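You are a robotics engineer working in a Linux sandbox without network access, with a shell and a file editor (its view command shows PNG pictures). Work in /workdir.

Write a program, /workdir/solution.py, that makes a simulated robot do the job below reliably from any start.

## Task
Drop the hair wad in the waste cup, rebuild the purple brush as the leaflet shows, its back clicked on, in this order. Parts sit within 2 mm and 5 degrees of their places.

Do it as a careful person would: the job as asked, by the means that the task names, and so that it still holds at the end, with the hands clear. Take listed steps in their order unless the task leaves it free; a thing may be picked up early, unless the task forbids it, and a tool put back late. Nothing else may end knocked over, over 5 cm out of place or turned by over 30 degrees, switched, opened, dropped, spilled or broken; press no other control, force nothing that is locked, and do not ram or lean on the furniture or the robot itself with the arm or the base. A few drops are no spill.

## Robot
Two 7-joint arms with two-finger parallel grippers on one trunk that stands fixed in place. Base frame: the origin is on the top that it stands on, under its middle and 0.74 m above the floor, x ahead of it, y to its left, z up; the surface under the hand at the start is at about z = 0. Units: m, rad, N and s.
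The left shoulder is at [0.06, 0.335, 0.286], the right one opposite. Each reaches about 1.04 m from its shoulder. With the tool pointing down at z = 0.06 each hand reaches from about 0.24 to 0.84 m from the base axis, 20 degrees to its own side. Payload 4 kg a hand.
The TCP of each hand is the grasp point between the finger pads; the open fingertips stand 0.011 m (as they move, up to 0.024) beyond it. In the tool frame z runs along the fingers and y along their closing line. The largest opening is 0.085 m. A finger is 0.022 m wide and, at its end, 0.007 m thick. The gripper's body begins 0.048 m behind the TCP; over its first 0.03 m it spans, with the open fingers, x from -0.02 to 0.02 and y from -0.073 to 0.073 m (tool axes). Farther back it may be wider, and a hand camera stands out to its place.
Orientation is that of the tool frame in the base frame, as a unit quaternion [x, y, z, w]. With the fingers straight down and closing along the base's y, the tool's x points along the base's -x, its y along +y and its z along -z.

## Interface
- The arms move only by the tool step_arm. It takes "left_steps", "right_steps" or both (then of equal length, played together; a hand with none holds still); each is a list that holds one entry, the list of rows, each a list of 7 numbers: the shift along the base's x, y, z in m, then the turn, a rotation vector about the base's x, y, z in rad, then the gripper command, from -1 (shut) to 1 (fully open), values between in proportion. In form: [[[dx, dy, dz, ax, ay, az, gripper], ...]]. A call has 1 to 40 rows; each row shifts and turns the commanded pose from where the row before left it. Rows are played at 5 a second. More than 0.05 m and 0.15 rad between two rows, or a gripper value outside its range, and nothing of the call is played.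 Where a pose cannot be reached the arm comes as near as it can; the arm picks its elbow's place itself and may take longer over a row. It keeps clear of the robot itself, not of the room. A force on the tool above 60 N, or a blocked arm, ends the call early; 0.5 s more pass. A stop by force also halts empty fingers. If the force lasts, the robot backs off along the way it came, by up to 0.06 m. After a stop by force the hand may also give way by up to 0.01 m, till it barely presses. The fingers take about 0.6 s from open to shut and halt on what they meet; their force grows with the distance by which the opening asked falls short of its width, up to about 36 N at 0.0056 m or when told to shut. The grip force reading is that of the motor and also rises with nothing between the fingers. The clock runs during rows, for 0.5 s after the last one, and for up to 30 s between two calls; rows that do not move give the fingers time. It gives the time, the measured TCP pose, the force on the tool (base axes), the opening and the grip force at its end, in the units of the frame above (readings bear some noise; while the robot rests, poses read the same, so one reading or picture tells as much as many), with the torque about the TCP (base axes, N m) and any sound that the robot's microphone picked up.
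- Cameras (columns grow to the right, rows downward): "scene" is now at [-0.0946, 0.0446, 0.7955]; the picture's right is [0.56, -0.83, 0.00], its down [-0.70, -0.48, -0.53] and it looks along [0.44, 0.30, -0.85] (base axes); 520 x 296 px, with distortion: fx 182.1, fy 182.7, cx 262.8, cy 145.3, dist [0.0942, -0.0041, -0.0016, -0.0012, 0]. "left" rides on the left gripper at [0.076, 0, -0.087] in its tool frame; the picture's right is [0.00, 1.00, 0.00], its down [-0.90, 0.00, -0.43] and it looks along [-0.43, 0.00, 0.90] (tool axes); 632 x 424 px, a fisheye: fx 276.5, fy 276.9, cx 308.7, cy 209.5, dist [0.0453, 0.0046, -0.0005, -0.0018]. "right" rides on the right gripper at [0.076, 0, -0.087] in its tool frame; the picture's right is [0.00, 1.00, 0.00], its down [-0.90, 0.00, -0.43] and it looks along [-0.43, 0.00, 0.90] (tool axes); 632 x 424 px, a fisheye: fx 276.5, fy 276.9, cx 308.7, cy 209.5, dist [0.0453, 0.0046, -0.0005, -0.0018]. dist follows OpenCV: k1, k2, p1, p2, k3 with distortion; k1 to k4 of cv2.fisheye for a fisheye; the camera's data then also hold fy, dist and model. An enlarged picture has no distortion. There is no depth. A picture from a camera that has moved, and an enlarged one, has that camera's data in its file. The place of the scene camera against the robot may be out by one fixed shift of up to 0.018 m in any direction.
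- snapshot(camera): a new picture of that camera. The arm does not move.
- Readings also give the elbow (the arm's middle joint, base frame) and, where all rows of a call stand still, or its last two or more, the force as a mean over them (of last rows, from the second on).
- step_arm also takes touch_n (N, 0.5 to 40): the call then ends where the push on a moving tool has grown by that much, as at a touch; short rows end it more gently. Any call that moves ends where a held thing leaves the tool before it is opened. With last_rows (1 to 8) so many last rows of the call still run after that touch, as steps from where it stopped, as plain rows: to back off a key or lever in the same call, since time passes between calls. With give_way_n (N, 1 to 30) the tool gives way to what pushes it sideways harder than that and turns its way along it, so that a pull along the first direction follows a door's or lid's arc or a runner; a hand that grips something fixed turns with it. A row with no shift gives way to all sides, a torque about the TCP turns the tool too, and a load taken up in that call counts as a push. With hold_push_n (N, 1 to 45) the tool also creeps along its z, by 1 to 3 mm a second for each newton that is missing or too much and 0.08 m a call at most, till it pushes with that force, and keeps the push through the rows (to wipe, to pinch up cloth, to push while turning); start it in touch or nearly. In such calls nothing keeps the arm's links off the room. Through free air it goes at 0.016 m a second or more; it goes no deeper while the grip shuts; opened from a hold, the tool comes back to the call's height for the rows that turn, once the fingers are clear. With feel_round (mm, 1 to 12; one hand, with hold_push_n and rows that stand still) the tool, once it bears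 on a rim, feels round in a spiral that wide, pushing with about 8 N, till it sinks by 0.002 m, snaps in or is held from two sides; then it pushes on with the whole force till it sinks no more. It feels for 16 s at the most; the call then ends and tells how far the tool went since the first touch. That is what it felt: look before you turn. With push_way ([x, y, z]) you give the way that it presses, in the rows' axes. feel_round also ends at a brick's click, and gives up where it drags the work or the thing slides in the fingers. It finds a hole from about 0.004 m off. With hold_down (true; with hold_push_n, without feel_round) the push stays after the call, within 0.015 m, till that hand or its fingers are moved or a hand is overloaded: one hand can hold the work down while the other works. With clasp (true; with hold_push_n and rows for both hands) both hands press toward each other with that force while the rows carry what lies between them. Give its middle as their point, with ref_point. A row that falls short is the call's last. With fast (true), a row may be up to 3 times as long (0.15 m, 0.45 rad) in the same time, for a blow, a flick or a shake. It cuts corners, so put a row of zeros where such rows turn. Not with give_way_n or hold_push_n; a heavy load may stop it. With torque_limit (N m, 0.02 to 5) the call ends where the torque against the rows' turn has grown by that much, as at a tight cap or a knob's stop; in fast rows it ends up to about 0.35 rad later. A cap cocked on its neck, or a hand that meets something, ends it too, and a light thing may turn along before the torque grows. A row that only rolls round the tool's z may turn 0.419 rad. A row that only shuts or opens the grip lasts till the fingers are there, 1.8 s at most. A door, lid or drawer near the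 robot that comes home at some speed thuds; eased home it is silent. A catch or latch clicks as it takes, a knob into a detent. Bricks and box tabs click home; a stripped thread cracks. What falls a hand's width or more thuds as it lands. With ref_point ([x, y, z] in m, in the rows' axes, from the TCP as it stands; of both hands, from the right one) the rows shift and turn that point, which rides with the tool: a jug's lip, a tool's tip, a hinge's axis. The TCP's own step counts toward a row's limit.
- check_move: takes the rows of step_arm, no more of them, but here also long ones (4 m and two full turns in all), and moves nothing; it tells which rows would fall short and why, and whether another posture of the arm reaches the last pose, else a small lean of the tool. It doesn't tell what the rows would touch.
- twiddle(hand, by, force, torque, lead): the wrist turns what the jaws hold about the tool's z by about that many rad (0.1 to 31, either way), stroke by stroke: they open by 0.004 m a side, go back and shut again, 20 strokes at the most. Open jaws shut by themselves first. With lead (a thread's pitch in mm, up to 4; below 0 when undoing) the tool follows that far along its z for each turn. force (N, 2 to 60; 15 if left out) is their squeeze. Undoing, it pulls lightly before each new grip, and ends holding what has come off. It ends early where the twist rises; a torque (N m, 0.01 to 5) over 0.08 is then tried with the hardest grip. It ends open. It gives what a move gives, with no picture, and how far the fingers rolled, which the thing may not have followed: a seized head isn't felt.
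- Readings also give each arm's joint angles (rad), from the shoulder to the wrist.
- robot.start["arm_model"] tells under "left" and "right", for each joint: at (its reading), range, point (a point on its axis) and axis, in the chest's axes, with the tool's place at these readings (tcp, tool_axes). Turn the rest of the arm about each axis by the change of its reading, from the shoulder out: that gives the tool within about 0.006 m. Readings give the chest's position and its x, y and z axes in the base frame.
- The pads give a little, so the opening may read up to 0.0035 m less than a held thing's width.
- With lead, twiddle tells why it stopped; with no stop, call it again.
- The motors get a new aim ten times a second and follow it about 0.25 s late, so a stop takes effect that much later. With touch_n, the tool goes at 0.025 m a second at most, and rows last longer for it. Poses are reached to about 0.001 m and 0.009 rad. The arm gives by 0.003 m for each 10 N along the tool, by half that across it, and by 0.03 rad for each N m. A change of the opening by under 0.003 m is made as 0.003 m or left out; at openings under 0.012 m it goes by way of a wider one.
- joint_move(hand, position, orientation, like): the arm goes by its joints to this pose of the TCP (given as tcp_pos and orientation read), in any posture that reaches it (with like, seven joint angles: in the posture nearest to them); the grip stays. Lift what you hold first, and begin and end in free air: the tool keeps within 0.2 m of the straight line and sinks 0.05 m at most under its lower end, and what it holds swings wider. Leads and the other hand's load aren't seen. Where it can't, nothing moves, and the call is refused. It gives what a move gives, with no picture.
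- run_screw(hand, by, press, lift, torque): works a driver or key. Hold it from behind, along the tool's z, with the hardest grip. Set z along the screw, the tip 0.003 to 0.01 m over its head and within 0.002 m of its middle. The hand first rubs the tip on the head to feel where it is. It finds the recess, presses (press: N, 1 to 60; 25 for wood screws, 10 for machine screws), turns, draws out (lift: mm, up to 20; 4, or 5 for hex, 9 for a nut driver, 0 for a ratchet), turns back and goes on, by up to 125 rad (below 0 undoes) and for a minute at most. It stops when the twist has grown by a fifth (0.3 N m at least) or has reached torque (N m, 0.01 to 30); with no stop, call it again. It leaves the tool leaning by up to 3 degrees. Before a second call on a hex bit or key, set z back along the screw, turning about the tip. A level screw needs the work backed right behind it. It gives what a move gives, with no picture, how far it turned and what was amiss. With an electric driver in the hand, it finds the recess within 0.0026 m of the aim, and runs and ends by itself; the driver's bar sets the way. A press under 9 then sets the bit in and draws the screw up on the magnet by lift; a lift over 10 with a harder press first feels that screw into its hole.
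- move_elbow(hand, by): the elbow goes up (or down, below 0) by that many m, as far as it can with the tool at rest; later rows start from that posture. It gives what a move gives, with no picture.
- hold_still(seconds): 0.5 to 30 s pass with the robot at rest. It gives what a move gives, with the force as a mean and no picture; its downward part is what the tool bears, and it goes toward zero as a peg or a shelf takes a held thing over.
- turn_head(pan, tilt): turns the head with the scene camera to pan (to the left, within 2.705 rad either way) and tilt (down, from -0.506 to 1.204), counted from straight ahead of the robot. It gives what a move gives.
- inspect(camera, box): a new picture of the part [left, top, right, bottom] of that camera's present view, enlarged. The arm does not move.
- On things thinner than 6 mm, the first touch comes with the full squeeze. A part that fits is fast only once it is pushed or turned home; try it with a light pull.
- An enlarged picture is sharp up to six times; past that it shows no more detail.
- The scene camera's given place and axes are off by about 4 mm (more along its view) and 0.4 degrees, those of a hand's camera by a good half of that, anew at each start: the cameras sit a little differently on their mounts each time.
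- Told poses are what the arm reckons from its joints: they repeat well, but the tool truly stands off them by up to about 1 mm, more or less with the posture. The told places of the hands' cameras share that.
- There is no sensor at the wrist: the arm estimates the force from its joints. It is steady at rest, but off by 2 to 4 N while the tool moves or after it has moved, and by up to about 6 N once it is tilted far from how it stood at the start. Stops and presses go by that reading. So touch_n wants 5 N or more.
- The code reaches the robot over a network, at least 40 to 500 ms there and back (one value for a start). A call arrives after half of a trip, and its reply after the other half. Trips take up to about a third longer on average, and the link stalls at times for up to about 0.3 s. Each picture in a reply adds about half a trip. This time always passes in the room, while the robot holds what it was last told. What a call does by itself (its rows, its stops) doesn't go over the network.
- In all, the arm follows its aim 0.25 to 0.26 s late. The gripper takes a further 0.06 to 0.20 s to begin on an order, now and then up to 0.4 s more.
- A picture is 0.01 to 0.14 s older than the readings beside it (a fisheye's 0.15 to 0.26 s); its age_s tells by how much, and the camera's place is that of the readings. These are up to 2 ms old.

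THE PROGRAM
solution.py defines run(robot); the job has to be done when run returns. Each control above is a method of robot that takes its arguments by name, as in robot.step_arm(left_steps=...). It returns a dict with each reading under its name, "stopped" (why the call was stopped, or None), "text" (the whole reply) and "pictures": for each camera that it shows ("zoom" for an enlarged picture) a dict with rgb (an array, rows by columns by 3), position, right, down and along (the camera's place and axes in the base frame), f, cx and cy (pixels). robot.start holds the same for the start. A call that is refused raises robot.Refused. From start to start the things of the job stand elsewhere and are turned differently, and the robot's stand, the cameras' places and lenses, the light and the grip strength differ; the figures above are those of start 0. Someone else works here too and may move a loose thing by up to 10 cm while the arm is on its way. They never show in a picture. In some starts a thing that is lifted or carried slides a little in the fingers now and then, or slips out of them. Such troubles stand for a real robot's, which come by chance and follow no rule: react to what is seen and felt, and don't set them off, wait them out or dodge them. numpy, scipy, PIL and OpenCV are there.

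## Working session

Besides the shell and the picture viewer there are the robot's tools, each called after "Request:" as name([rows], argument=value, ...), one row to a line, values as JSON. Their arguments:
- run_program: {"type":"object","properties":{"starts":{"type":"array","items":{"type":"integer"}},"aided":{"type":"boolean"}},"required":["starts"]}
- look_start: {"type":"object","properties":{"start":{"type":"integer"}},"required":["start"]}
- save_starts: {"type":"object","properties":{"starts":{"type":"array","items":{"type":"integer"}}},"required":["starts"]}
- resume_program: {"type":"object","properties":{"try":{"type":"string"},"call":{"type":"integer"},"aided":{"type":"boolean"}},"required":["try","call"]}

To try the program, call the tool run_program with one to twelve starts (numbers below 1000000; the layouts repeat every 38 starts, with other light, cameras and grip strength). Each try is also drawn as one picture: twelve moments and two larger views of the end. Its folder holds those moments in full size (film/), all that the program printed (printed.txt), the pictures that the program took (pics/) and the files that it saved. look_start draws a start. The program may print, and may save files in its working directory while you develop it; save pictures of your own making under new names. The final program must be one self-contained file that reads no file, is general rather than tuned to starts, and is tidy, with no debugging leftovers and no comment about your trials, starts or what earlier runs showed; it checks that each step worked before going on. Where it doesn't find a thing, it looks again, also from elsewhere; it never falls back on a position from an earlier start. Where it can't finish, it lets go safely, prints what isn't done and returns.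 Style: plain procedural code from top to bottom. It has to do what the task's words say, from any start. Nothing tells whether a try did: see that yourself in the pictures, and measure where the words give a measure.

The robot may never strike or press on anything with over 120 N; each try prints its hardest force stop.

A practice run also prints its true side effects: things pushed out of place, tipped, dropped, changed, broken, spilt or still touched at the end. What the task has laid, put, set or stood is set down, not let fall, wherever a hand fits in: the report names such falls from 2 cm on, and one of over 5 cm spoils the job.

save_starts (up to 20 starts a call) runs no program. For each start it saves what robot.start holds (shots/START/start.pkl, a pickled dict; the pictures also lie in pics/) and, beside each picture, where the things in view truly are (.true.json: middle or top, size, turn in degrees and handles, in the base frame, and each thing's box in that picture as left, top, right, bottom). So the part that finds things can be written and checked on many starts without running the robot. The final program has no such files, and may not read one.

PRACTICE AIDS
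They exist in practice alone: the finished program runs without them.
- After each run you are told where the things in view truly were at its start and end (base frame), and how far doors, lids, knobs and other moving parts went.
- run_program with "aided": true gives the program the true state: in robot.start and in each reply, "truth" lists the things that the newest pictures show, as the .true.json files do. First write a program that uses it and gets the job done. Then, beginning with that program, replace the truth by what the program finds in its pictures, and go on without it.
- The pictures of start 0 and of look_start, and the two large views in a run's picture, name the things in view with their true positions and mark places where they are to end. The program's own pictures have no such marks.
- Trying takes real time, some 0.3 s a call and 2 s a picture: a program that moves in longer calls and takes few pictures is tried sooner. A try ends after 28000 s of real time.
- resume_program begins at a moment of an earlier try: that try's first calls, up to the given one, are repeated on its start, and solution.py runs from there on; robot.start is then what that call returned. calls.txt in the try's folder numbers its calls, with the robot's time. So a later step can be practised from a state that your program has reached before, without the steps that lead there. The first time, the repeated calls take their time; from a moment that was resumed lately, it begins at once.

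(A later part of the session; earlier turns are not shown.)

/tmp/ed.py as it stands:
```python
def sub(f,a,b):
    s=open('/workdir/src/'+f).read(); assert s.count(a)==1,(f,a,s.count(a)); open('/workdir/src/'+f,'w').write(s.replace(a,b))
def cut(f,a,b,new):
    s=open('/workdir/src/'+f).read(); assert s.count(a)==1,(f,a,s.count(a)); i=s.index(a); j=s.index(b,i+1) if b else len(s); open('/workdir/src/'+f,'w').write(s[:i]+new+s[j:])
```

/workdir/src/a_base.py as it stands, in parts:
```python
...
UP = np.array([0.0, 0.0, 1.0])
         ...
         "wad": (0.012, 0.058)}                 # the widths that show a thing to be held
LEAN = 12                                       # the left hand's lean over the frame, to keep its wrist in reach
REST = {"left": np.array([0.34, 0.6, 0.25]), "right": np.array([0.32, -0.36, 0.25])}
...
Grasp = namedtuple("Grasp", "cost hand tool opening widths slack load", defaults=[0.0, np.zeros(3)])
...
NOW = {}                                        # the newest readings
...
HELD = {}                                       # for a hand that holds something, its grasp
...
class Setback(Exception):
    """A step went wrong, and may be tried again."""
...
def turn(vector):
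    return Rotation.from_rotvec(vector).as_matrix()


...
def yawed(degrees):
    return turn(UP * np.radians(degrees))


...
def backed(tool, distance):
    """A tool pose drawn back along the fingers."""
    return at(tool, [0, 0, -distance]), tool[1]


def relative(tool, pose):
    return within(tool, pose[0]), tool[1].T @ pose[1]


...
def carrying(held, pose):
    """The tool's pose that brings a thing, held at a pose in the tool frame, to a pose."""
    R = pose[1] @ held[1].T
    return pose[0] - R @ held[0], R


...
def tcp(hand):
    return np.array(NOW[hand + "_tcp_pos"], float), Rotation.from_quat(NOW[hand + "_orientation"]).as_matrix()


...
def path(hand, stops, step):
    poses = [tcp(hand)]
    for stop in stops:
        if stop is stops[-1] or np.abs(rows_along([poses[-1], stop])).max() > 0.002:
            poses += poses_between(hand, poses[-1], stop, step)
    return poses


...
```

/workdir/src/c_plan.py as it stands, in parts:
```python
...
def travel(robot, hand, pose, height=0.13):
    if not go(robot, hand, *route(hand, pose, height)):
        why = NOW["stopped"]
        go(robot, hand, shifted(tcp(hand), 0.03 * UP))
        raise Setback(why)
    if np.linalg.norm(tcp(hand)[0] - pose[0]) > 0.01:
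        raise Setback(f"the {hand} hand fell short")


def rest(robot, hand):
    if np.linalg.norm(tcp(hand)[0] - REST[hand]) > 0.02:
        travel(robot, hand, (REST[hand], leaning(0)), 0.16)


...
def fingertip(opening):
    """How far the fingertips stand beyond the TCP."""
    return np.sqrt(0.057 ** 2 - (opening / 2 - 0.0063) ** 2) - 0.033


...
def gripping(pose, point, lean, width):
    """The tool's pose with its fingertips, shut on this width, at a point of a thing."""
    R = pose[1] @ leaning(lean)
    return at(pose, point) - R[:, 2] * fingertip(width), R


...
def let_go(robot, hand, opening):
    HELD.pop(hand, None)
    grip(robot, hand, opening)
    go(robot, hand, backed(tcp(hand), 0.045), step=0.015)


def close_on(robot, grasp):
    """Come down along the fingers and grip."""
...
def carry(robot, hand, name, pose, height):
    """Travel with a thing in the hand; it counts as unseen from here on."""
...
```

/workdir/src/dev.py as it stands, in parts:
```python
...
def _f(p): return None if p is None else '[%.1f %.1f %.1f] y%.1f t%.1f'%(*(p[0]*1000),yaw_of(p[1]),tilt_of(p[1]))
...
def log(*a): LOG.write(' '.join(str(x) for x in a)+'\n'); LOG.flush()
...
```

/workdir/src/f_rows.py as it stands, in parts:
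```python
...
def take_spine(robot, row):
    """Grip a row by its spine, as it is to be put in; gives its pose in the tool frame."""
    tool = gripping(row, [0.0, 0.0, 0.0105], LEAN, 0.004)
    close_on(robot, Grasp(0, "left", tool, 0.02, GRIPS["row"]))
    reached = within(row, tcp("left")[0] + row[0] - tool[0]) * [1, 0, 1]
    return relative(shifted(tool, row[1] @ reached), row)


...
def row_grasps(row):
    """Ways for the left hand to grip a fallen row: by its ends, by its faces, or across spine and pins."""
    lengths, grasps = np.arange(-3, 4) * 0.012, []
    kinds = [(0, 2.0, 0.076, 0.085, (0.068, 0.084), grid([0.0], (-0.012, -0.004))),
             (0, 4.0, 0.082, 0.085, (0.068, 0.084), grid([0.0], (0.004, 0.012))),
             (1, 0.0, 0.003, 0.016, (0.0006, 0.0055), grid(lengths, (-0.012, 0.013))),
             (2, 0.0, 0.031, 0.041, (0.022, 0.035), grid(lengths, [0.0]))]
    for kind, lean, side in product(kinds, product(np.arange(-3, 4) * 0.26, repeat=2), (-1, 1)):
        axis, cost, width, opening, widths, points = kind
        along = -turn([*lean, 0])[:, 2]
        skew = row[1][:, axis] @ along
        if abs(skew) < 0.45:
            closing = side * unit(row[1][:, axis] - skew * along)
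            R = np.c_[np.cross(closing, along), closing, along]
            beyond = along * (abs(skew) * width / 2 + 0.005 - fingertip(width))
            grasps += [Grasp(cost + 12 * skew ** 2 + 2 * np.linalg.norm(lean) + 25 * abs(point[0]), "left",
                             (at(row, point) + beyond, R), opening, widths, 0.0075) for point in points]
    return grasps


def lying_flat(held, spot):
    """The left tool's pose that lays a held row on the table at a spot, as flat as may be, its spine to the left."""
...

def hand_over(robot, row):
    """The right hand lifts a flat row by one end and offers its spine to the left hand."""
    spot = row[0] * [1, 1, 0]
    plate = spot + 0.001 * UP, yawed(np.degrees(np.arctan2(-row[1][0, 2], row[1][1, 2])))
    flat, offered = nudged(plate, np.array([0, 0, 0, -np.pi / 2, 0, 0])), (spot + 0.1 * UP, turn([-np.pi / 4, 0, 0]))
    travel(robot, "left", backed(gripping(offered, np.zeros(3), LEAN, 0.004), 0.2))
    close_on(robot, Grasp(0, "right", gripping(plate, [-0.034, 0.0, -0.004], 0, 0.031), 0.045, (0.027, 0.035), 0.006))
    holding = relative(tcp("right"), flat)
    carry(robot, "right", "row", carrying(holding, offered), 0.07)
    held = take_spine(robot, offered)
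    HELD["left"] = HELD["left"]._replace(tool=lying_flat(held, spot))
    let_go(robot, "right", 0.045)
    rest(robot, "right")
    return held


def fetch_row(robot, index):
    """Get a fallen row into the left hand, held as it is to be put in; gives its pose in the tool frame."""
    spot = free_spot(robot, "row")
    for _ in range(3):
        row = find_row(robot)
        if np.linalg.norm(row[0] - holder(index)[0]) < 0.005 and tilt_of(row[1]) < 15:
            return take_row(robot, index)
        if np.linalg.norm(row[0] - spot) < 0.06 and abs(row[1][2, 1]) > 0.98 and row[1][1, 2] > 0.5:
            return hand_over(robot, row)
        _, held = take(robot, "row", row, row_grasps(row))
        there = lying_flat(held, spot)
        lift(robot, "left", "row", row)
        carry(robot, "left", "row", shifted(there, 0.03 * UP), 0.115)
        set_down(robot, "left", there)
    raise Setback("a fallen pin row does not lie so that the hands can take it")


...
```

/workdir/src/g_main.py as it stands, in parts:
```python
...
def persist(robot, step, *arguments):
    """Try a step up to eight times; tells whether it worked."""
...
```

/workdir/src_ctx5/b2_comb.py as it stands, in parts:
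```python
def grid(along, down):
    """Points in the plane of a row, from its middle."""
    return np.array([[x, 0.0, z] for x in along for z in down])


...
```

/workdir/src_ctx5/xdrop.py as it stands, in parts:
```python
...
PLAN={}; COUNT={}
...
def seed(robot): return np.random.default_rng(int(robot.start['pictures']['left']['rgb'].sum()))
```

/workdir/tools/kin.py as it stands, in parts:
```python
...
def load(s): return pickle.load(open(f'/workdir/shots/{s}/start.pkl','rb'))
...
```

```bash
cd /workdir; cat src/dev.py src/xdrop.py src/xa.py src/xb.py src/xlib.py src/x9.py; cat tools/ld.py tools/t15.py tools/build.sh
```

```text
# ======== dev hooks
import json, sys, time, pickle
def _f(p): return None if p is None else '[%.1f %.1f %.1f] y%.1f t%.1f'%(*(p[0]*1000),yaw_of(p[1]),tilt_of(p[1]))
TRUE={}; WALL={}; PICS=[]
def T(name):
    key={'cushion':'cushion','back':'brush back','brush':'hairbrush','wad':'wad','cup':'cup','frame':'handle','row':'pin row'}[name]
    return [([round(1000*c) for c in t.get('centre',[])],t.get('yaw'),t.get('tilt')) for k,v in TRUE.items() if key in k for t in v]
def near_row(p): return min(T('row'),key=lambda t:np.linalg.norm(np.array(t[0])-1000*p)) if T('row') else None
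def odd_rows(): return [t for t in T('row') if t[2]>3 or abs(t[0][2]-27)>1 and abs(t[0][2]-32)>1]
class Spy:
    def __init__(s,r): s.r=r; s.start=r.start; s.Refused=r.Refused; s.n=0
    def __getattr__(s,k):
        f=getattr(s.r,k)
        def g(**a):
            t0=time.time(); r=f(**a); s.n+=1; WALL[k]=WALL.get(k,0)+time.time()-t0
            if r.get('pictures'):
                d={}
                for t in r.get('truth',[]): d.setdefault(t['name'],[]).append(t)
                for n,v in d.items():
                    if n!="pin row" and n in TRUE and "centre" in v[0] and "centre" in TRUE[n][0] and np.abs(np.array(v[0]["centre"])-TRUE[n][0]["centre"]).max()>0.0015: log("   moved #%d"%s.n,n,TRUE[n][0]['centre'],v[0]['centre'],v[0].get('yaw'),v[0].get('tilt'))
                TRUE.update(d)
            if r.get('heard'): log('  #%d heard'%s.n,r['heard'])
            if r.get('stopped'): log('  #%d stop'%s.n,r['stopped'][:60],r['left_tcp_pos'],r['left_gripper_width'],r['right_tcp_pos'][2])
            if k=='check_move':
                if 'every row' not in r['text']: log('  #%d check'%s.n,r['text'][:200].replace('\n',' | '))
                return r
            for l in r['text'].split('\n'):
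                if 'short' in l.lower() or 'leant' in l.lower(): log('  #%d !!'%s.n,l[:150])
            return r
        return g
LOG=open('log.txt','w')
def log(*a): LOG.write(' '.join(str(x) for x in a)+'\n'); LOG.flush()
def wrap(name,show):
    f=globals()[name]
    def g(*a,**k):
        try: r=f(*a,**k)
        except Setback as e:
            log('#%d SETBACK in'%SPY.n,name,e); raise
        t=show(a,r)
        if t is not None: log('#%d t%.0f'%(SPY.n,NOW['clock']),name,t)
        return r
    g.__name__=name
    globals()[name]=g
LAST=[0]
def _m(a,r):
    LAST[0]=r[0]
wrap('match',_m)
def _keep(a,r):
    pickle.dump(dict({k:v for k,v in r.items() if k!='maps'},mount=MOUNT.copy(),truth=dict(TRUE),seen=dict(SEEN),stock=set(STOCK),tool=tcp('left'),width=NOW['left_gripper_width'],rgb=cv2.imencode('.png',r['rgb'])[1]),open('p%03d.pkl'%SPY.n,'wb'))
wrap('look',_keep); wrap('look_closely',_keep)
wrap('search',lambda a,r:'%s %s s%.2f T%s'%(a[1],_f(r),LAST[0],T(a[1])[:1] if a[1]!='row' else ''))
wrap('fit',lambda a,r:'%s %s share %.2f %s T%s'%(a[1],_f(r[0]),r[2],np.round(r[1]*1000,1) if len(a[0])>1 else 'guess '+_f(a[2]),T(a[1])[:1]))
def _e(a,r):
    c=r[0][0]
    return 'd%s r%s s%s c%s t%.1f T%s'%(np.round(within(a[1],r[0][0])*1000,1),np.round(np.degrees(turn_between(a[1][1],r[0][1])@a[1][1]),1),np.round(r[1],2),np.round(c*1000,1),tilt_of(r[0][1]),near_row(c))
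wrap('fit_ends',_e)
wrap('close_on',lambda a,r:'%s %s w%s cost %.1f'%(a[1].hand,_f(tcp(a[1].hand)),NOW[a[1].hand+'_gripper_width'],a[1].cost))
wrap('best_grasp',lambda a,r:'%s of %d: %s'%(a[1],len(a[2]),r and (r.hand,round(r.cost,1),_f(r.tool),r.opening)))
wrap('loose_row',lambda a,r:'%s near %s T%s'%(r and (np.round(r[0]*1000,1),'x',np.round(r[1][:,0],2),'z',np.round(r[1][:,2],2)),np.round(a[1],3),odd_rows()))
wrap('find_in_depth',lambda a,r:'%s %s T%s'%(a[1],_f(r),T(a[1])[:1]))
wrap('hand_over',lambda a,r:'ok')
wrap('set_down',lambda a,r:'%s %s'%(a[1],_f(a[2])))
wrap('free_spot',lambda a,r:np.round(r,3))
wrap('wad_on',lambda a,r:'%s %.2f'%(r,LAST[0]))
wrap('wad_in_cup',lambda a,r:'%s T%s'%(r,T('wad')))
wrap('lying',lambda a,r:_f(r))
wrap('spine_at',lambda a,r:'%s T%s'%(_f(r),near_row(a[1][0])))
wrap('slot_cover',lambda a,r:' '.join('%.0f'%(100*x) for x in r)+' '+str(odd_rows()))
for _n in 'get_ready strip_brush bin_wad follow_board return_brush fit_cushion fit_row fit_back put_back lay_out sink cushion_sits'.split(): wrap(_n,lambda a,r:str(r))
_run=run
def run(robot):
    global SPY
    SPY=Spy(robot)
    try: _run(SPY)
    finally: log('wall',{k:round(v) for k,v in WALL.items()},'cpu',round(time.process_time())); pickle.dump((SEEN,MOUNT,STOCK),open('state.pkl','wb'))

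# ======== dev: injected drops
PLAN={}; COUNT={}
_carry=carry
def carry(robot,hand,name,pose,height):
    far=np.linalg.norm((pose[0]-tcp(hand)[0])[:2])>0.08
    COUNT[name]=COUNT.get(name,0)+far
    t=PLAN.get((name,COUNT[name])) if far else None
    if t is None: return _carry(robot,hand,name,pose,height)
    inject(robot,hand,name,rows_along(path(hand,route(hand,pose,height),0.04)),t)
def inject(robot,hand,name,rows,t):
    SEEN.pop(name,None)
    n=int(t*len(rows)); rows=(rows+[np.zeros(6)]*3)[:n+3]; w=min(1.0,2*(NOW[hand+'_gripper_width']+0.025)/0.085-1)
    NOW.update(robot.step_arm(**{hand+'_steps':[[[float(v) for v in r]+[-1.0 if i<n else w] for i,r in enumerate(rows[-40:])]]}))
    TRAIL[:]=tcp(hand)[0]
    log('#%d t0 INJECT'%SPY.n,name,round(t,2),_f(tcp(hand)))
    raise Setback('injected drop')
_travel=travel
def travel(robot,hand,pose,height=0.13):
    if hand in HELD and HELD[hand].widths==GRIPS['wad'] and np.linalg.norm((pose[0]-tcp(hand)[0])[:2])>0.15:
        COUNT['w']=COUNT.get('w',0)+1
        if ('w',COUNT['w']) in PLAN: inject(robot,hand,'wad',rows_along(path(hand,route(hand,pose,height),0.04)),PLAN['w',COUNT['w']])
    return _travel(robot,hand,pose,height)
def seed(robot): return np.random.default_rng(int(robot.start['pictures']['left']['rgb'].sum()))
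def run(robot):
    NOW.update(robot.start); home=[]; r=seed(robot)
    PLAN['w',1]=r.uniform(0.1,0.95)
    k=r.integers(1,3); PLAN['brush',k]=r.uniform(0.15,0.9)
    log(PLAN)
    ok=persist(robot,get_ready) and persist(robot,strip_brush,home) and persist(robot,bin_wad) and persist(robot,return_brush,home) and persist(robot,calibrate)
    persist(robot,clear_hands); print('ok',ok)
def run(robot):
    NOW.update(robot.start); cover=np.zeros(10); r=seed(robot)
    PLAN['cushion',1]=r.uniform(0.1,0.95)
    PLAN['back',1]=r.uniform(0.1,0.95)
    log(PLAN)
    ok=persist(robot,get_ready) and persist(robot,fit_cushion)
    for index in range(2):
        if not ok: break
        PLAN['row',COUNT.get('row',0)+1]=r.uniform(0.2,1.0)
        k=r.integers(1,10)
        if index==1: HOLD[1],HOLD[k]=HOLD[k],HOLD[1]; log('holder',k)
        ok=persist(robot,fit_row,index,cover)
    ok2='cushion' in SEEN and persist(robot,fit_back)
    persist(robot,clear_hands); print('ok',ok,ok2)
HOLD=list(range(10)); _holder=holder
def holder(index): return _holder(HOLD[index])
def restore(robot,run,call,start):
    NOW.update(robot.start); robot.start=pickle.load(open('/workdir/shots/%d/start.pkl'%start,'rb'))
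    p=pickle.load(open('/workdir/runs/%s/p%03d.pkl'%(run,call),'rb')); SEEN.update(p['seen']); MOUNT[:]=p['mount']; STOCK.intersection_update(p['stock'])
    OPENING['left']=NOW['left_gripper_width']
def keep(name,pic): cv2.imwrite(name+'.png',pic['rgb'][...,::-1])
def run(robot):
    restore(robot,'027_start0',164,0)
    log(NOW['left_joint angles'],NOW['right_joint angles'])
    travel(robot,'left',(np.array([0.43,0.2,0.2]),leaning(0)))
    def truth():
        robot.snapshot(camera='right'); t=odd_rows(); log('   truth',t); return np.array(t[0][0])/1000,yawed((t[0][1]+90)%180-90)
    travel(robot,'right',(np.array([0.40,-0.03,0.12]),leaning(0)))
    for name,yaw,point,opening,extra in [('pins ends',-90,[0,-0.004,0],0.085,-0.0025),('pins ends',-90,[0.002,-0.004,0],0.085,-0.001),('pins ends',-90,[-0.002,-0.004,0],0.085,-0.0035),
                                   ('spine ends',-90,[0,0.008,0],0.085,0.0),('across',0,[0,0,0],0.04,0.002),('across',0,[0,0,0],0.04,0.0)]:
        grip(robot,'right',opening)
        row=truth()
        R=row[1]@yawed(yaw)@leaning(0); p=at(row,point)*[1,1,0]+UP*(fingertip(opening)-0.004)
        travel(robot,'right',(p+0.03*UP,R),0.0)
        go(robot,'right',(p,R),step=0.003,touch_n=6); z=tcp('right')[0][2]; f=NOW['right_force']
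        go(robot,'right',shifted(tcp('right'),-extra*UP))
        f1=NOW['right_force']
        w=grip(robot,'right',0.0); f2=NOW['right_force']; z2=tcp('right')[0][2]
        go(robot,'right',shifted(tcp('right'),0.03*UP),step=0.01)
        log(name,point,extra,'touch tip z %.4f'%(z-fingertip(opening)),f,f1,'w',w,f2,z2,'after',NOW['right_gripper_width']); truth()
        go(robot,'right',(np.r_[p[:2],z2+0.001],R),step=0.005,touch_n=6)
        grip(robot,'right',opening); go(robot,'right',shifted(tcp('right'),0.07*UP))
import sys, json, glob, pickle, os
import numpy as np, cv2
def load(path, hand=None):
    p=json.load(open(path[:-4]+'.json')); p={k:(np.array(v) if isinstance(v,list) else v) for k,v in p.items()}
    p['rgb']=cv2.imread(path)[...,::-1].copy(); p['hand']=hand or ('right' if 'right' in os.path.basename(path) else 'left')
    return p
def code(*files):
    g={}
    for f in files: exec(compile(open('/workdir/src/'+f).read(),f,'exec'),g)
    return g
def bright(rgb,g=0.65): return (255*(rgb/255.)**g).astype(np.uint8)[...,::-1].copy()
def tile(ims,cols,name='/workdir/view/a.png',w=None):
    if w: ims=[cv2.resize(i,(w,int(i.shape[0]*w/i.shape[1])),interpolation=cv2.INTER_AREA) for i in ims]
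    H=max(i.shape[0] for i in ims); W=max(i.shape[1] for i in ims)
    ims=[np.pad(i if i.ndim==3 else np.dstack([i]*3),((0,H-i.shape[0]),(0,W-i.shape[1]),(0,0))) for i in ims]
    while len(ims)%cols: ims.append(ims[0]*0)
    cv2.imwrite(name,np.vstack([np.hstack(ims[i:i+cols]) for i in range(0,len(ims),cols)]))
def pk(path):
    p=pickle.load(open(path,'rb'))
    if p['rgb'].ndim<3: p['rgb']=cv2.imdecode(p['rgb'],1)
    return p
def tr(p,key): return [(np.array(t['centre']),t.get('yaw'),t.get('tilt')) for k,v in p['truth'].items() if key in k for t in v if 'centre' in t]
def logged(pattern,word):
    for f in sorted(glob.glob(pattern+'/log.txt')):
        for l in open(f):
            w=l.split()
            if len(w)>2 and w[2]==word: yield os.path.dirname(f),int(w[0][1:]),l.strip()
import sys,time; sys.path.insert(0,'/workdir/tools')
from ld import *
globals().update(code('a_base.py','b_see.py','b2_comb.py','c_plan.py'))
def evolve2(rate, poses, spread, rounds):
    random = np.random.default_rng(0)
    for shrink in 0.85 ** np.arange(rounds):
        scores = rate(poses)
        best = np.argsort(-scores)[np.arange(2000) % 100]
        change = random.normal(size=(2000, 6)) * spread * shrink * (random.random((2000, 6)) < 0.5)
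        change[:100] = 0
        poses = poses[0][best] + (poses[1][best] @ change[:, :3, None])[..., 0], poses[1][best] @ turn(change[:, 3:])
    return poses, scores.max()
def solid(pictures,name,near):
    tint={'wad':'hair','cushion':'red','back':'purple'}[name]; half=np.array(HALF[name])
    points=block(half,5); points=points[np.abs(points/half).max(1)>0.99]*(1-0.001/half)
    if name=='cushion': points[points[:,2]<-0.001]*=[0.9,0.76,1]
    maps=[dict(p,evidence=cv2.GaussianBlur(tint_map(p,tint),(0,0),1.5)-TH) for p in pictures]
    def rate(poses):
        s=0
        for p in maps:
            area=np.abs(unit(near-p['position'])@poses[1])@(half.min()/half)
            s=s+area*mean_at(p,'evidence',poses,points)
        return s/len(maps)
    g=np.random.default_rng(0).uniform(-1,1,(10000,6))*[0.03,0.03,0.025,np.pi,0.9,np.pi/2]
    poses,s=evolve2(rate,(near+g[:,:3],Rotation.from_euler('ZYX',g[:,3:]).as_matrix()),[0.006,0.006,0.006,0.3,0.2,0.2],16)
    return (poses[0][0],poses[1][0]),s
TH=float(sys.argv[1])
cases=[('026_start2','wad',[114,118,122]),('026_start37','wad',[93,97,101]),('026_start25','wad',[101,105]),('026_start25','wad',[134,138,142]),('026_start17','wad',[129,133,136]),('026_start33','wad',[99,103]),('025_start2','wad',[138,142,146]),
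 ('027_start13','cushion',[36,40,50]),('027_start11','cushion',[39,43,51]),('027_start3','cushion',[42,46,55])]
ims=[]
for d,name,ns in cases:
    ps=[pk(f'runs/{d}/p{n:03d}.pkl') for n in ns]; SEEN.update(ps[-1]['seen']); T=tr(ps[-1],name)[0]; near=np.r_[T[0][:2]+0.008,0.03]
    t0=time.time(); pose,s=solid(ps,name,near)
    print(d,name,'%.1fs s%.2f'%(time.time()-t0,s),np.round((pose[0]-T[0])*1000,1),'yaw %.0f'%((yaw_of(pose[1])-T[1]+90)%180-90),'tilt %.0f'%tilt_of(pose[1]),T[2])
    for p in (ps+ps)[:3]:
        im=bright(p['rgb']); c=block(HALF[name],2).reshape(2,2,3,3)[:,:,::2].reshape(-1,3); q=project(p,at(pose,c)); u,v=np.clip(np.int32(q.mean(0)),100,[530,324])
        im=cv2.resize(im[v-100:v+100,u-100:u+100],(320,320),interpolation=cv2.INTER_CUBIC); q=(q-[u-100,v-100]+.5)*1.6-.5
        for i in range(8):
            for j in range(i):
                if np.sum(c[i]!=c[j])==1: cv2.line(im,tuple(np.int32(q[i]*16)),tuple(np.int32(q[j]*16)),(0,255,0),1,cv2.LINE_AA,4)
        ims.append(im)
tile(ims,6,w=260)
#!/bin/bash
# usage: build.sh last-file... ; always starts with the base files
cd /workdir/src; cat a_base.py b_see.py b2_comb.py c_plan.py d_wad.py e_parts.py f_rows.py "$@" > ../solution.py; python3 -m py_compile ../solution.py; python3 ../tools/names.py
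```

```bash
cd /workdir; cp -r src src_ctx6; ls runs | tr '\n' ' '; python3 - <<'E'
import pickle
s=pickle.load(open('shots/0/start.pkl','rb'))
for h in 'left','right':
    m=s['arm_model'][h]
    print(h,{k:v for k,v in m.items() if k!='joints'} if isinstance(m,dict) else m)
    for j in m.get('joints',[]): print(j)
E
grep -c "fell short" runs/027*/log.txt; grep -h "!!" runs/027*/log.txt | cut -c1-200 | head -12; cat tools/kin.py
```

```text
002_start1 004_start0 005_start0 006_start0 007_start0 008_start0 009_start0 010_start0 011_start1 011_start21 012_start0 013_start0 014_start0 015_start0 016_start0 017_start0 018_start1 019_start1 019_start10 019_start2 019_start27 020_start1 020_start2 020_start27 021_start2 022_start10 022_start16 022_start2 022_start21 022_start22 022_start25 022_start4 022_start8 023_start0 023_start11 023_start3 023_start5 023_start7 023_start9 024_start10 024_start14 024_start17 024_start25 024_start33 024_start37 024_start4 024_start8 025_start11 025_start17 025_start2 025_start22 025_start24 025_start25 025_start33 025_start34 025_start37 025_start8 026_start11 026_start17 026_start2 026_start22 026_start24 026_start25 026_start33 026_start34 026_start37 026_start8 027_start0 027_start11 027_start13 027_start14 027_start3 027_start5 027_start7 027_start9 028_start0 left {'at': [-0.02025, 0.11222, 0.57474, 1.66208, -0.06196, 1.38544, -2.53753], 'range': [[-3.05433, 3.05433], [-2.19911, 2.19911], [-3.05433, 3.05433], [0.03491, 2.53073], [-3.05433, 3.05433], [-2.04204, 2.04204], [-3.05433, 3.05433]], 'point': [[0.06, 0.33, -0.1283], [0.0599, 0.3354, 0.0], [0.0833, 0.3422, 0.2091], [0.1104, 0.3374, 0.4178], [0.2826, 0.4484, 0.379], [0.3684, 0.5074, 0.3595], [0.3686, 0.5073, 0.192]], 'axis': [[0.0, 0.0, -1.0], [-0.0203, 0.9998, 0.0], [0.1119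, 0.0023, 0.9937], [-0.5572, 0.8282, 0.0608], [0.8092, 0.5579, -0.1841], [-0.5676, 0.8233, 0.0], [0.0002, 0.0001, -1.0]], 'slides': [False, False, False, False, False, False, False], 'tcp': [0.3686, 0.5073, 0.05], 'tool_axes': [[-1.0, 0.0005, -0.0002], [0.0005, 1.0, 0.0001], [0.0002, 0.0001, -1.0]]}
right {'at': [0.86638, 0.45571, 0.0007, 1.40778, 0.00017, 1.27758, 2.27521], 'range': [[-3.05433, 3.05433], [-2.19911, 2.19911], [-3.05433, 3.05433], [0.03491, 2.53073], [-3.05433, 3.05433], [-2.04204, 2.04204], [-3.05433, 3.05433]], 'point': [[0.06, -0.33, -0.1283], [0.0641, -0.3335, 0.0], [0.1289, -0.2671, 0.1889], [0.184, -0.1924, 0.3779], [0.3085, -0.0362, 0.3177], [0.3741, 0.0411, 0.2871], [0.374, 0.0412, 0.1197]], 'axis': [[0.0, 0.0, 1.0], [-0.762, 0.6476, 0.0], [-0.285, -0.3354, -0.8979], [-0.7617, 0.648, -0.0003], [-0.6205, -0.7292, 0.2886], [-0.7617, 0.6479, -0.0004], [-0.0006, -0.0001, 1.0]], 'slides': [False, False, False, False, False, False, False], 'tcp': [0.3741, 0.0412, -0.0224], 'tool_axes': [[-1.0, 0.0005, -0.0006], [0.0005, 1.0, 0.0001], [0.0006, 0.0001, -1.0]]}
runs/027_start0/log.txt:26
runs/027_start11/log.txt:0
runs/027_start13/log.txt:24
runs/027_start14/log.txt:24
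runs/027_start3/log.txt:0
runs/027_start5/log.txt:26
runs/027_start7/log.txt:24
runs/027_start9/log.txt:26
  #205 !! left hand out of reach, approached as far as the arm can: row 21 (row 21: joint 1 at its end (1 is at the shoulder); short by 0.026 m and 0.105 rad)
  #207 !! left hand out of reach, approached as far as the arm can: row 1 (row 1: joint 1 at its end (1 is at the shoulder); short by 0.025 m and 0.105 rad)
  #209 !! left hand out of reach, approached as far as the arm can: row 1 (row 1: joint 1 at its end (1 is at the shoulder); short by 0.023 m and 0.105 rad)
  #211 !! left hand out of reach, approached as far as the arm can: row 1 (row 1: joint 1 at its end (1 is at the shoulder); short by 0.022 m and 0.105 rad)
  #213 !! left hand out of reach, approached as far as the arm can: row 1 (row 1: joint 1 at its end (1 is at the shoulder); short by 0.021 m and 0.087 rad)
  #215 !! left hand out of reach, approached as far as the arm can: row 1 (row 1: joint 1 at its end (1 is at the shoulder); short by 0.02 m and 0.087 rad)
  #217 !! left hand out of reach, approached as far as the arm can: row 1 (row 1: joint 1 at its end (1 is at the shoulder); short by 0.02 m and 0.087 rad)
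  #219 !! left hand out of reach, approached as far as the arm can: row 1 (row 1: joint 1 at its end (1 is at the shoulder); short by 0.018 m and 0.07 rad)
  #221 !! left hand out of reach, approached as far as the arm can: row 1 (row 1: joint 1 at its end (1 is at the shoulder); short by 0.018 m and 0.087 rad)
  #223 !! left hand out of reach, approached as far as the arm can: row 1 (row 1: joint 1 at its end (1 is at the shoulder); short by 0.017 m and 0.087 rad)
  #225 !! left hand out of reach, approached as far as the arm can: row 1 (row 1: joint 1 at its end (1 is at the shoulder); short by 0.017 m and 0.07 rad)
  #227 !! left hand out of reach, approached as far as the arm can: row 1 (row 1: joint 1 at its end (1 is at the shoulder); short by 0.016 m and 0.07 rad)
import numpy as np, pickle
from scipy.spatial.transform import Rotation as Rot
def load(s): return pickle.load(open(f'/workdir/shots/{s}/start.pkl','rb'))
def fk(m,q,chest=np.array([0,0,0.2859])):
    P=np.array(m['point']+[m['tcp']]); A=np.array(m['axis'],float); A/=np.linalg.norm(A,axis=1)[:,None]
    R=np.array(m['tool_axes']).T
    for i in range(7):
        D=Rot.from_rotvec(A[i]*(q[i]-m['at'][i])).as_matrix()
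        P[i+1:]=(P[i+1:]-P[i])@D.T+P[i]; A[i+1:]=A[i+1:]@D.T; R=D@R
    return P+chest,A,R
if __name__=='__main__':
    d=load(0); m=d['arm_model']['left']
    P,A,R=fk(m,[0.152, -0.126, 0.557, 2.367, -0.496, 0.358, -2.306]); print(P[-1],P[3],Rot.from_matrix(R).as_quat())
    P,A,R=fk(m,np.zeros(7)); print(P.round(4),A.round(3),R.round(3))
    for q4 in (2.53,2.5,2.45,2.4,0.035,0.3,0.5):
        P,A,R=fk(m,[0,0,0,q4,0,0,0]); print(q4,np.linalg.norm(P[5]-[0.06,0.33,0.2859]))
    P,A,R=fk(d['arm_model']['right'],np.zeros(7)); print(P.round(4),A.round(3),R.round(3))
    for s in range(0,38,3):
        d=load(s); print(s,d['left_joint angles'],d['right_joint angles'],d['chest position'],d['arm_model']['left']['point'][0])
```

```bash
cd /workdir; cat tools/ed.py; python3 - <<'E'
import sys; sys.path.insert(0,'tools')
from ed import *
sub('f_rows.py','''    """Ways for the left hand to grip a fallen row: by its ends, by its faces, or across spine and pins."""
    lengths, grasps = np.arange(-3, 4) * 0.012, []
    kinds = [(0, 2.0, 0.076, 0.085, (0.068, 0.084), grid([0.0], (-0.012, -0.004))),
             (0, 4.0, 0.082, 0.085, (0.068, 0.084), grid([0.0], (0.004, 0.012))),
             (1, 0.0, 0.003, 0.016, (0.0006, 0.0055), grid(lengths, (-0.012, 0.013))),
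             (2, 0.0, 0.031, 0.041, (0.022, 0.035), grid(lengths, [0.0]))]
''','''    """Ways for the left hand to grip a fallen row: by its outer pins, by its spine's ends, or by its faces."""
    grasps = []
    kinds = [(0, 0.0, 0.0756, 0.085, BY_ENDS, grid([0.0], (-0.004, -0.009, -0.014, -0.019))),
             (0, 2.0, 0.082, 0.085, BY_ENDS, grid([0.0], (0.008, 0.014, 0.02))),
             (1, 0.0, 0.003, 0.016, (0.0006, 0.0055), grid(np.arange(-3, 4) * 0.012, (-0.012, 0.0, 0.013)))]
''')
sub('f_rows.py','''abs(skew) * width / 2 + 0.005 - fingertip(width))''','''abs(skew) * width / 2 + 0.006 - fingertip(width))''')
sub('f_rows.py','''opening, widths, 0.0075) for point in points]''','''opening, widths, 0.0085) for point in points]''')
cut('f_rows.py','def hand_over','def fetch_row','''def hand_over(robot, row):
    """The right hand lifts a flat row by its outer pins and offers its spine to the left hand."""
    spot = row[0] * [1, 1, 0]
    heading = yawed(np.degrees(np.arctan2(-row[1][0, 2], row[1][1, 2])))
    flat = spot + 0.0015 * UP, heading @ turn([-np.pi / 2, 0, 0])
    offered = spot + 0.1 * UP, turn([-np.pi / 4, 0, 0])
    travel(robot, "left", backed(gripping(offered, np.zeros(3), LEAN, 0.004), 0.2))
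    tool = gripping((spot, heading @ yawed(-90)), [0.004, 0.0, -0.006], 0, 0.0756)
    close_on(robot, Grasp(0, "right", tool, 0.085, BY_ENDS, 0.0085))
    holding = relative(tcp("right"), flat)
    carry(robot, "right", "row", carrying(holding, offered), 0.07)
    held = take_spine(robot, offered)
    HELD["left"] = HELD["left"]._replace(tool=lying_flat(held, spot))
    let_go(robot, "right", 0.085)
    rest(robot, "right")
    return held


''')
sub('f_rows.py','row[1][1, 2] > 0.5:','row[1][1, 2] > 0.87:')
sub('a_base.py','''LEAN = 12 ''','''BY_ENDS = (0.073, 0.084)                        # the same for a row that is gripped end to end
LEAN = 12 ''')
sub('c_plan.py','''        raise Setback(f"the {hand} hand fell short")
''','''        raise Setback(f"the {hand} hand fell short")
    if abs(NOW[hand + "_joint angles"][2]) > 0.8:
        NOW.update(robot.move_elbow(hand=hand, by=0.3))
''')
sub('dev.py','''            if k=='check_move':''','''            if k=='move_elbow': log('  #%d elbow'%s.n,s.q,r['left_joint angles'],r['left_tcp_pos'])
            s.q=r.get('left_joint angles',getattr(s,'q',None)) if k!='check_move' else s.q
            if k=='check_move':''')
sub('dev.py','s.n=0','s.n=0; s.q=None')
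sub('dev.py',"""'%s %s w%s cost %.1f'%(a[1].hand,_f(tcp(a[1].hand)),NOW[a[1].hand+'_gripper_width'],a[1].cost))""","""'%s %s w%s cost %.1f q%s'%(a[1].hand,_f(tcp(a[1].hand)),NOW[a[1].hand+'_gripper_width'],a[1].cost,np.round(NOW[a[1].hand+'_joint angles'][:3],1)))""")
E
cat > src/xc.py <<'E'
def run(robot):
    NOW.update(robot.start); cover=np.zeros(10); r=seed(robot)
    ok=persist(robot,get_ready) and persist(robot,fit_cushion)
    res=[]
    for index in range(3):
        if not ok: break
        PLAN['row',COUNT.get('row',0)+1]=r.uniform(0.2,1.0)
        k=r.integers(index,10)
        if index>=1: HOLD[index],HOLD[k]=HOLD[k],HOLD[index]; log('holder',k)
        ok=persist(robot,fit_row,index,cover); res.append(ok)
    persist(robot,clear_hands); print('ok',res)
HOLD=list(range(10)); _holder=holder
def holder(index): return _holder(HOLD[index])
E
tools/build.sh g_main.py xdrop.py xc.py dev.py; grep -n "INJECT" runs/027*/log.txt | grep row | head; grep -h -A3 "left the tool" runs/022*/log.txt runs/024*/log.txt | cut -c1-220 | grep -v "^--" | head -40
```

```text
def sub(f,a,b):
    s=open('/workdir/src/'+f).read(); assert s.count(a)==1,(f,a,s.count(a)); open('/workdir/src/'+f,'w').write(s.replace(a,b))
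def cut(f,a,b,new):
    s=open('/workdir/src/'+f).read(); assert s.count(a)==1,(f,a,s.count(a)); i=s.index(a); j=s.index(b,i+1) if b else len(s); open('/workdir/src/'+f,'w').write(s[:i]+new+s[j:])
runs/027_start0/log.txt:67:#115 t0 INJECT row 0.67 [247.4 480.2 104.5] y77.2 t169.4
runs/027_start11/log.txt:103:#161 t0 INJECT row 0.87 [276.8 425.5 106.2] y90.1 t168.2
runs/027_start13/log.txt:127:#188 t0 INJECT row 0.54 [263.9 483.7 105.5] y64.2 t170.5
runs/027_start14/log.txt:52:#90 t0 INJECT row 0.85 [227.4 475.7 106.3] y89.8 t168.1
runs/027_start5/log.txt:77:#130 t0 INJECT row 0.99 [228.3 475.5 105.4] y89.9 t167.8
runs/027_start7/log.txt:69:#112 t0 INJECT row 0.39 [284.7 487.3 105.5] y51.5 t171.6
runs/027_start9/log.txt:48:#84 t0 INJECT row 0.95 [226.9 475.1 106.2] y89.9 t168.0
runs/027_start9/log.txt:58:#103 t0 INJECT row 0.55 [266.3 388.2 105.8] y64.4 t170.5
  #79 stop stopped in row 5 (left hand): the held thing left the tool;  [0.3981, 0.0457, 0.1049] 0.0 0.2502
#80 SETBACK in return_brush the left arm was stopped on its way
#81 t151 put_back None
#84 t157 search brush None s0.25 T[([426, -30, 17], 0.0, 0)]
  #256 stop stopped in row 7 (left hand): the held thing left the tool;  [0.3645, 0.4385, 0.1056] 0.0 0.2493
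#257 SETBACK in fit_rows the left arm was stopped on its way
#258 t392 put_back None
#262 t397 slot_states ffffeeeeee [([381, 420, 24], 14.0, 62)]
  #38 stop stopped in row 6 (left hand): the held thing left the tool;  [0.382, 0.4299, 0.1048] 0.0 0.2501
#39 SETBACK in bin_wad the left arm was stopped on its way
#40 t77 put_back None
   moved #43 hair wad [0.446, 0.564, 0.051] [0.452, 0.504, 0.051] 1.0 0
  #207 stop stopped in row 3 (left hand): the held thing left the tool;  [0.3581, 0.3783, 0.0863] 0.0 0.2497
#208 SETBACK in fit_rows the row slipped out
#209 t341 put_back None
#213 t344 slot_states fffeeeeeee []
  #64 stop stopped in row 5 (left hand): the held thing left the tool;  [0.4769, 0.1061, 0.1413] 0.0 0.2511
#65 SETBACK in bin_wad stopped in row 5 (left hand): the held thing left the tool; the commanded pose is now the measured one
#66 t117 put_back None
   moved #69 hair wad [0.496, -0.03, 0.039] [0.494, 0.149, 0.011] -12.0 2
   moved #69 hairbrush [0.423, -0.031, 0.017] [0.424, -0.029, 0.017] -1.0 0
  #39 stop stopped in row 4 (left hand): the held thing left the tool;  [0.2497, 0.6143, 0.0715] 0.0 0.25
#39 SETBACK in bin_wad the brush slipped out
#40 t71 put_back None
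   moved #43 hair wad [0.373, 0.615, 0.051] [0.369, 0.614, 0.051] 0.0 0
  #134 stop stopped in row 9 (right hand): the held thing left the tool; [0.3394, 0.5999, 0.2502] 0.0505 0.1006
#135 SETBACK in lay_out stopped in row 9 (right hand): the held thing left the tool; the commanded pose is now the measured one
#135 SETBACK in fit_cushion stopped in row 9 (right hand): the held thing left the tool; the commanded pose is now the measured one
#136 t233 put_back None
   moved #140 red brush cushion [0.221, 0.234, 0.02] [0.36, 0.051, 0.015] 83.0 11
#140 t239 search cushion None s0.00 T[([360, 51, 15], 83.0, 11)]
  #204 stop stopped in row 4 (left hand): the held thing left the tool;  [0.332, 0.4982, 0.1053] 0.0 0.2508
#205 SETBACK in fit_row stopped in row 4 (left hand): the held thing left the tool; the commanded pose is now the measured one
#206 t331 put_back None
#210 t336 slot_cover 0 0 0 0 0 0 0 0 0 0 []
#213 t341 free_spot [ 0.425 -0.031  0.   ]
```

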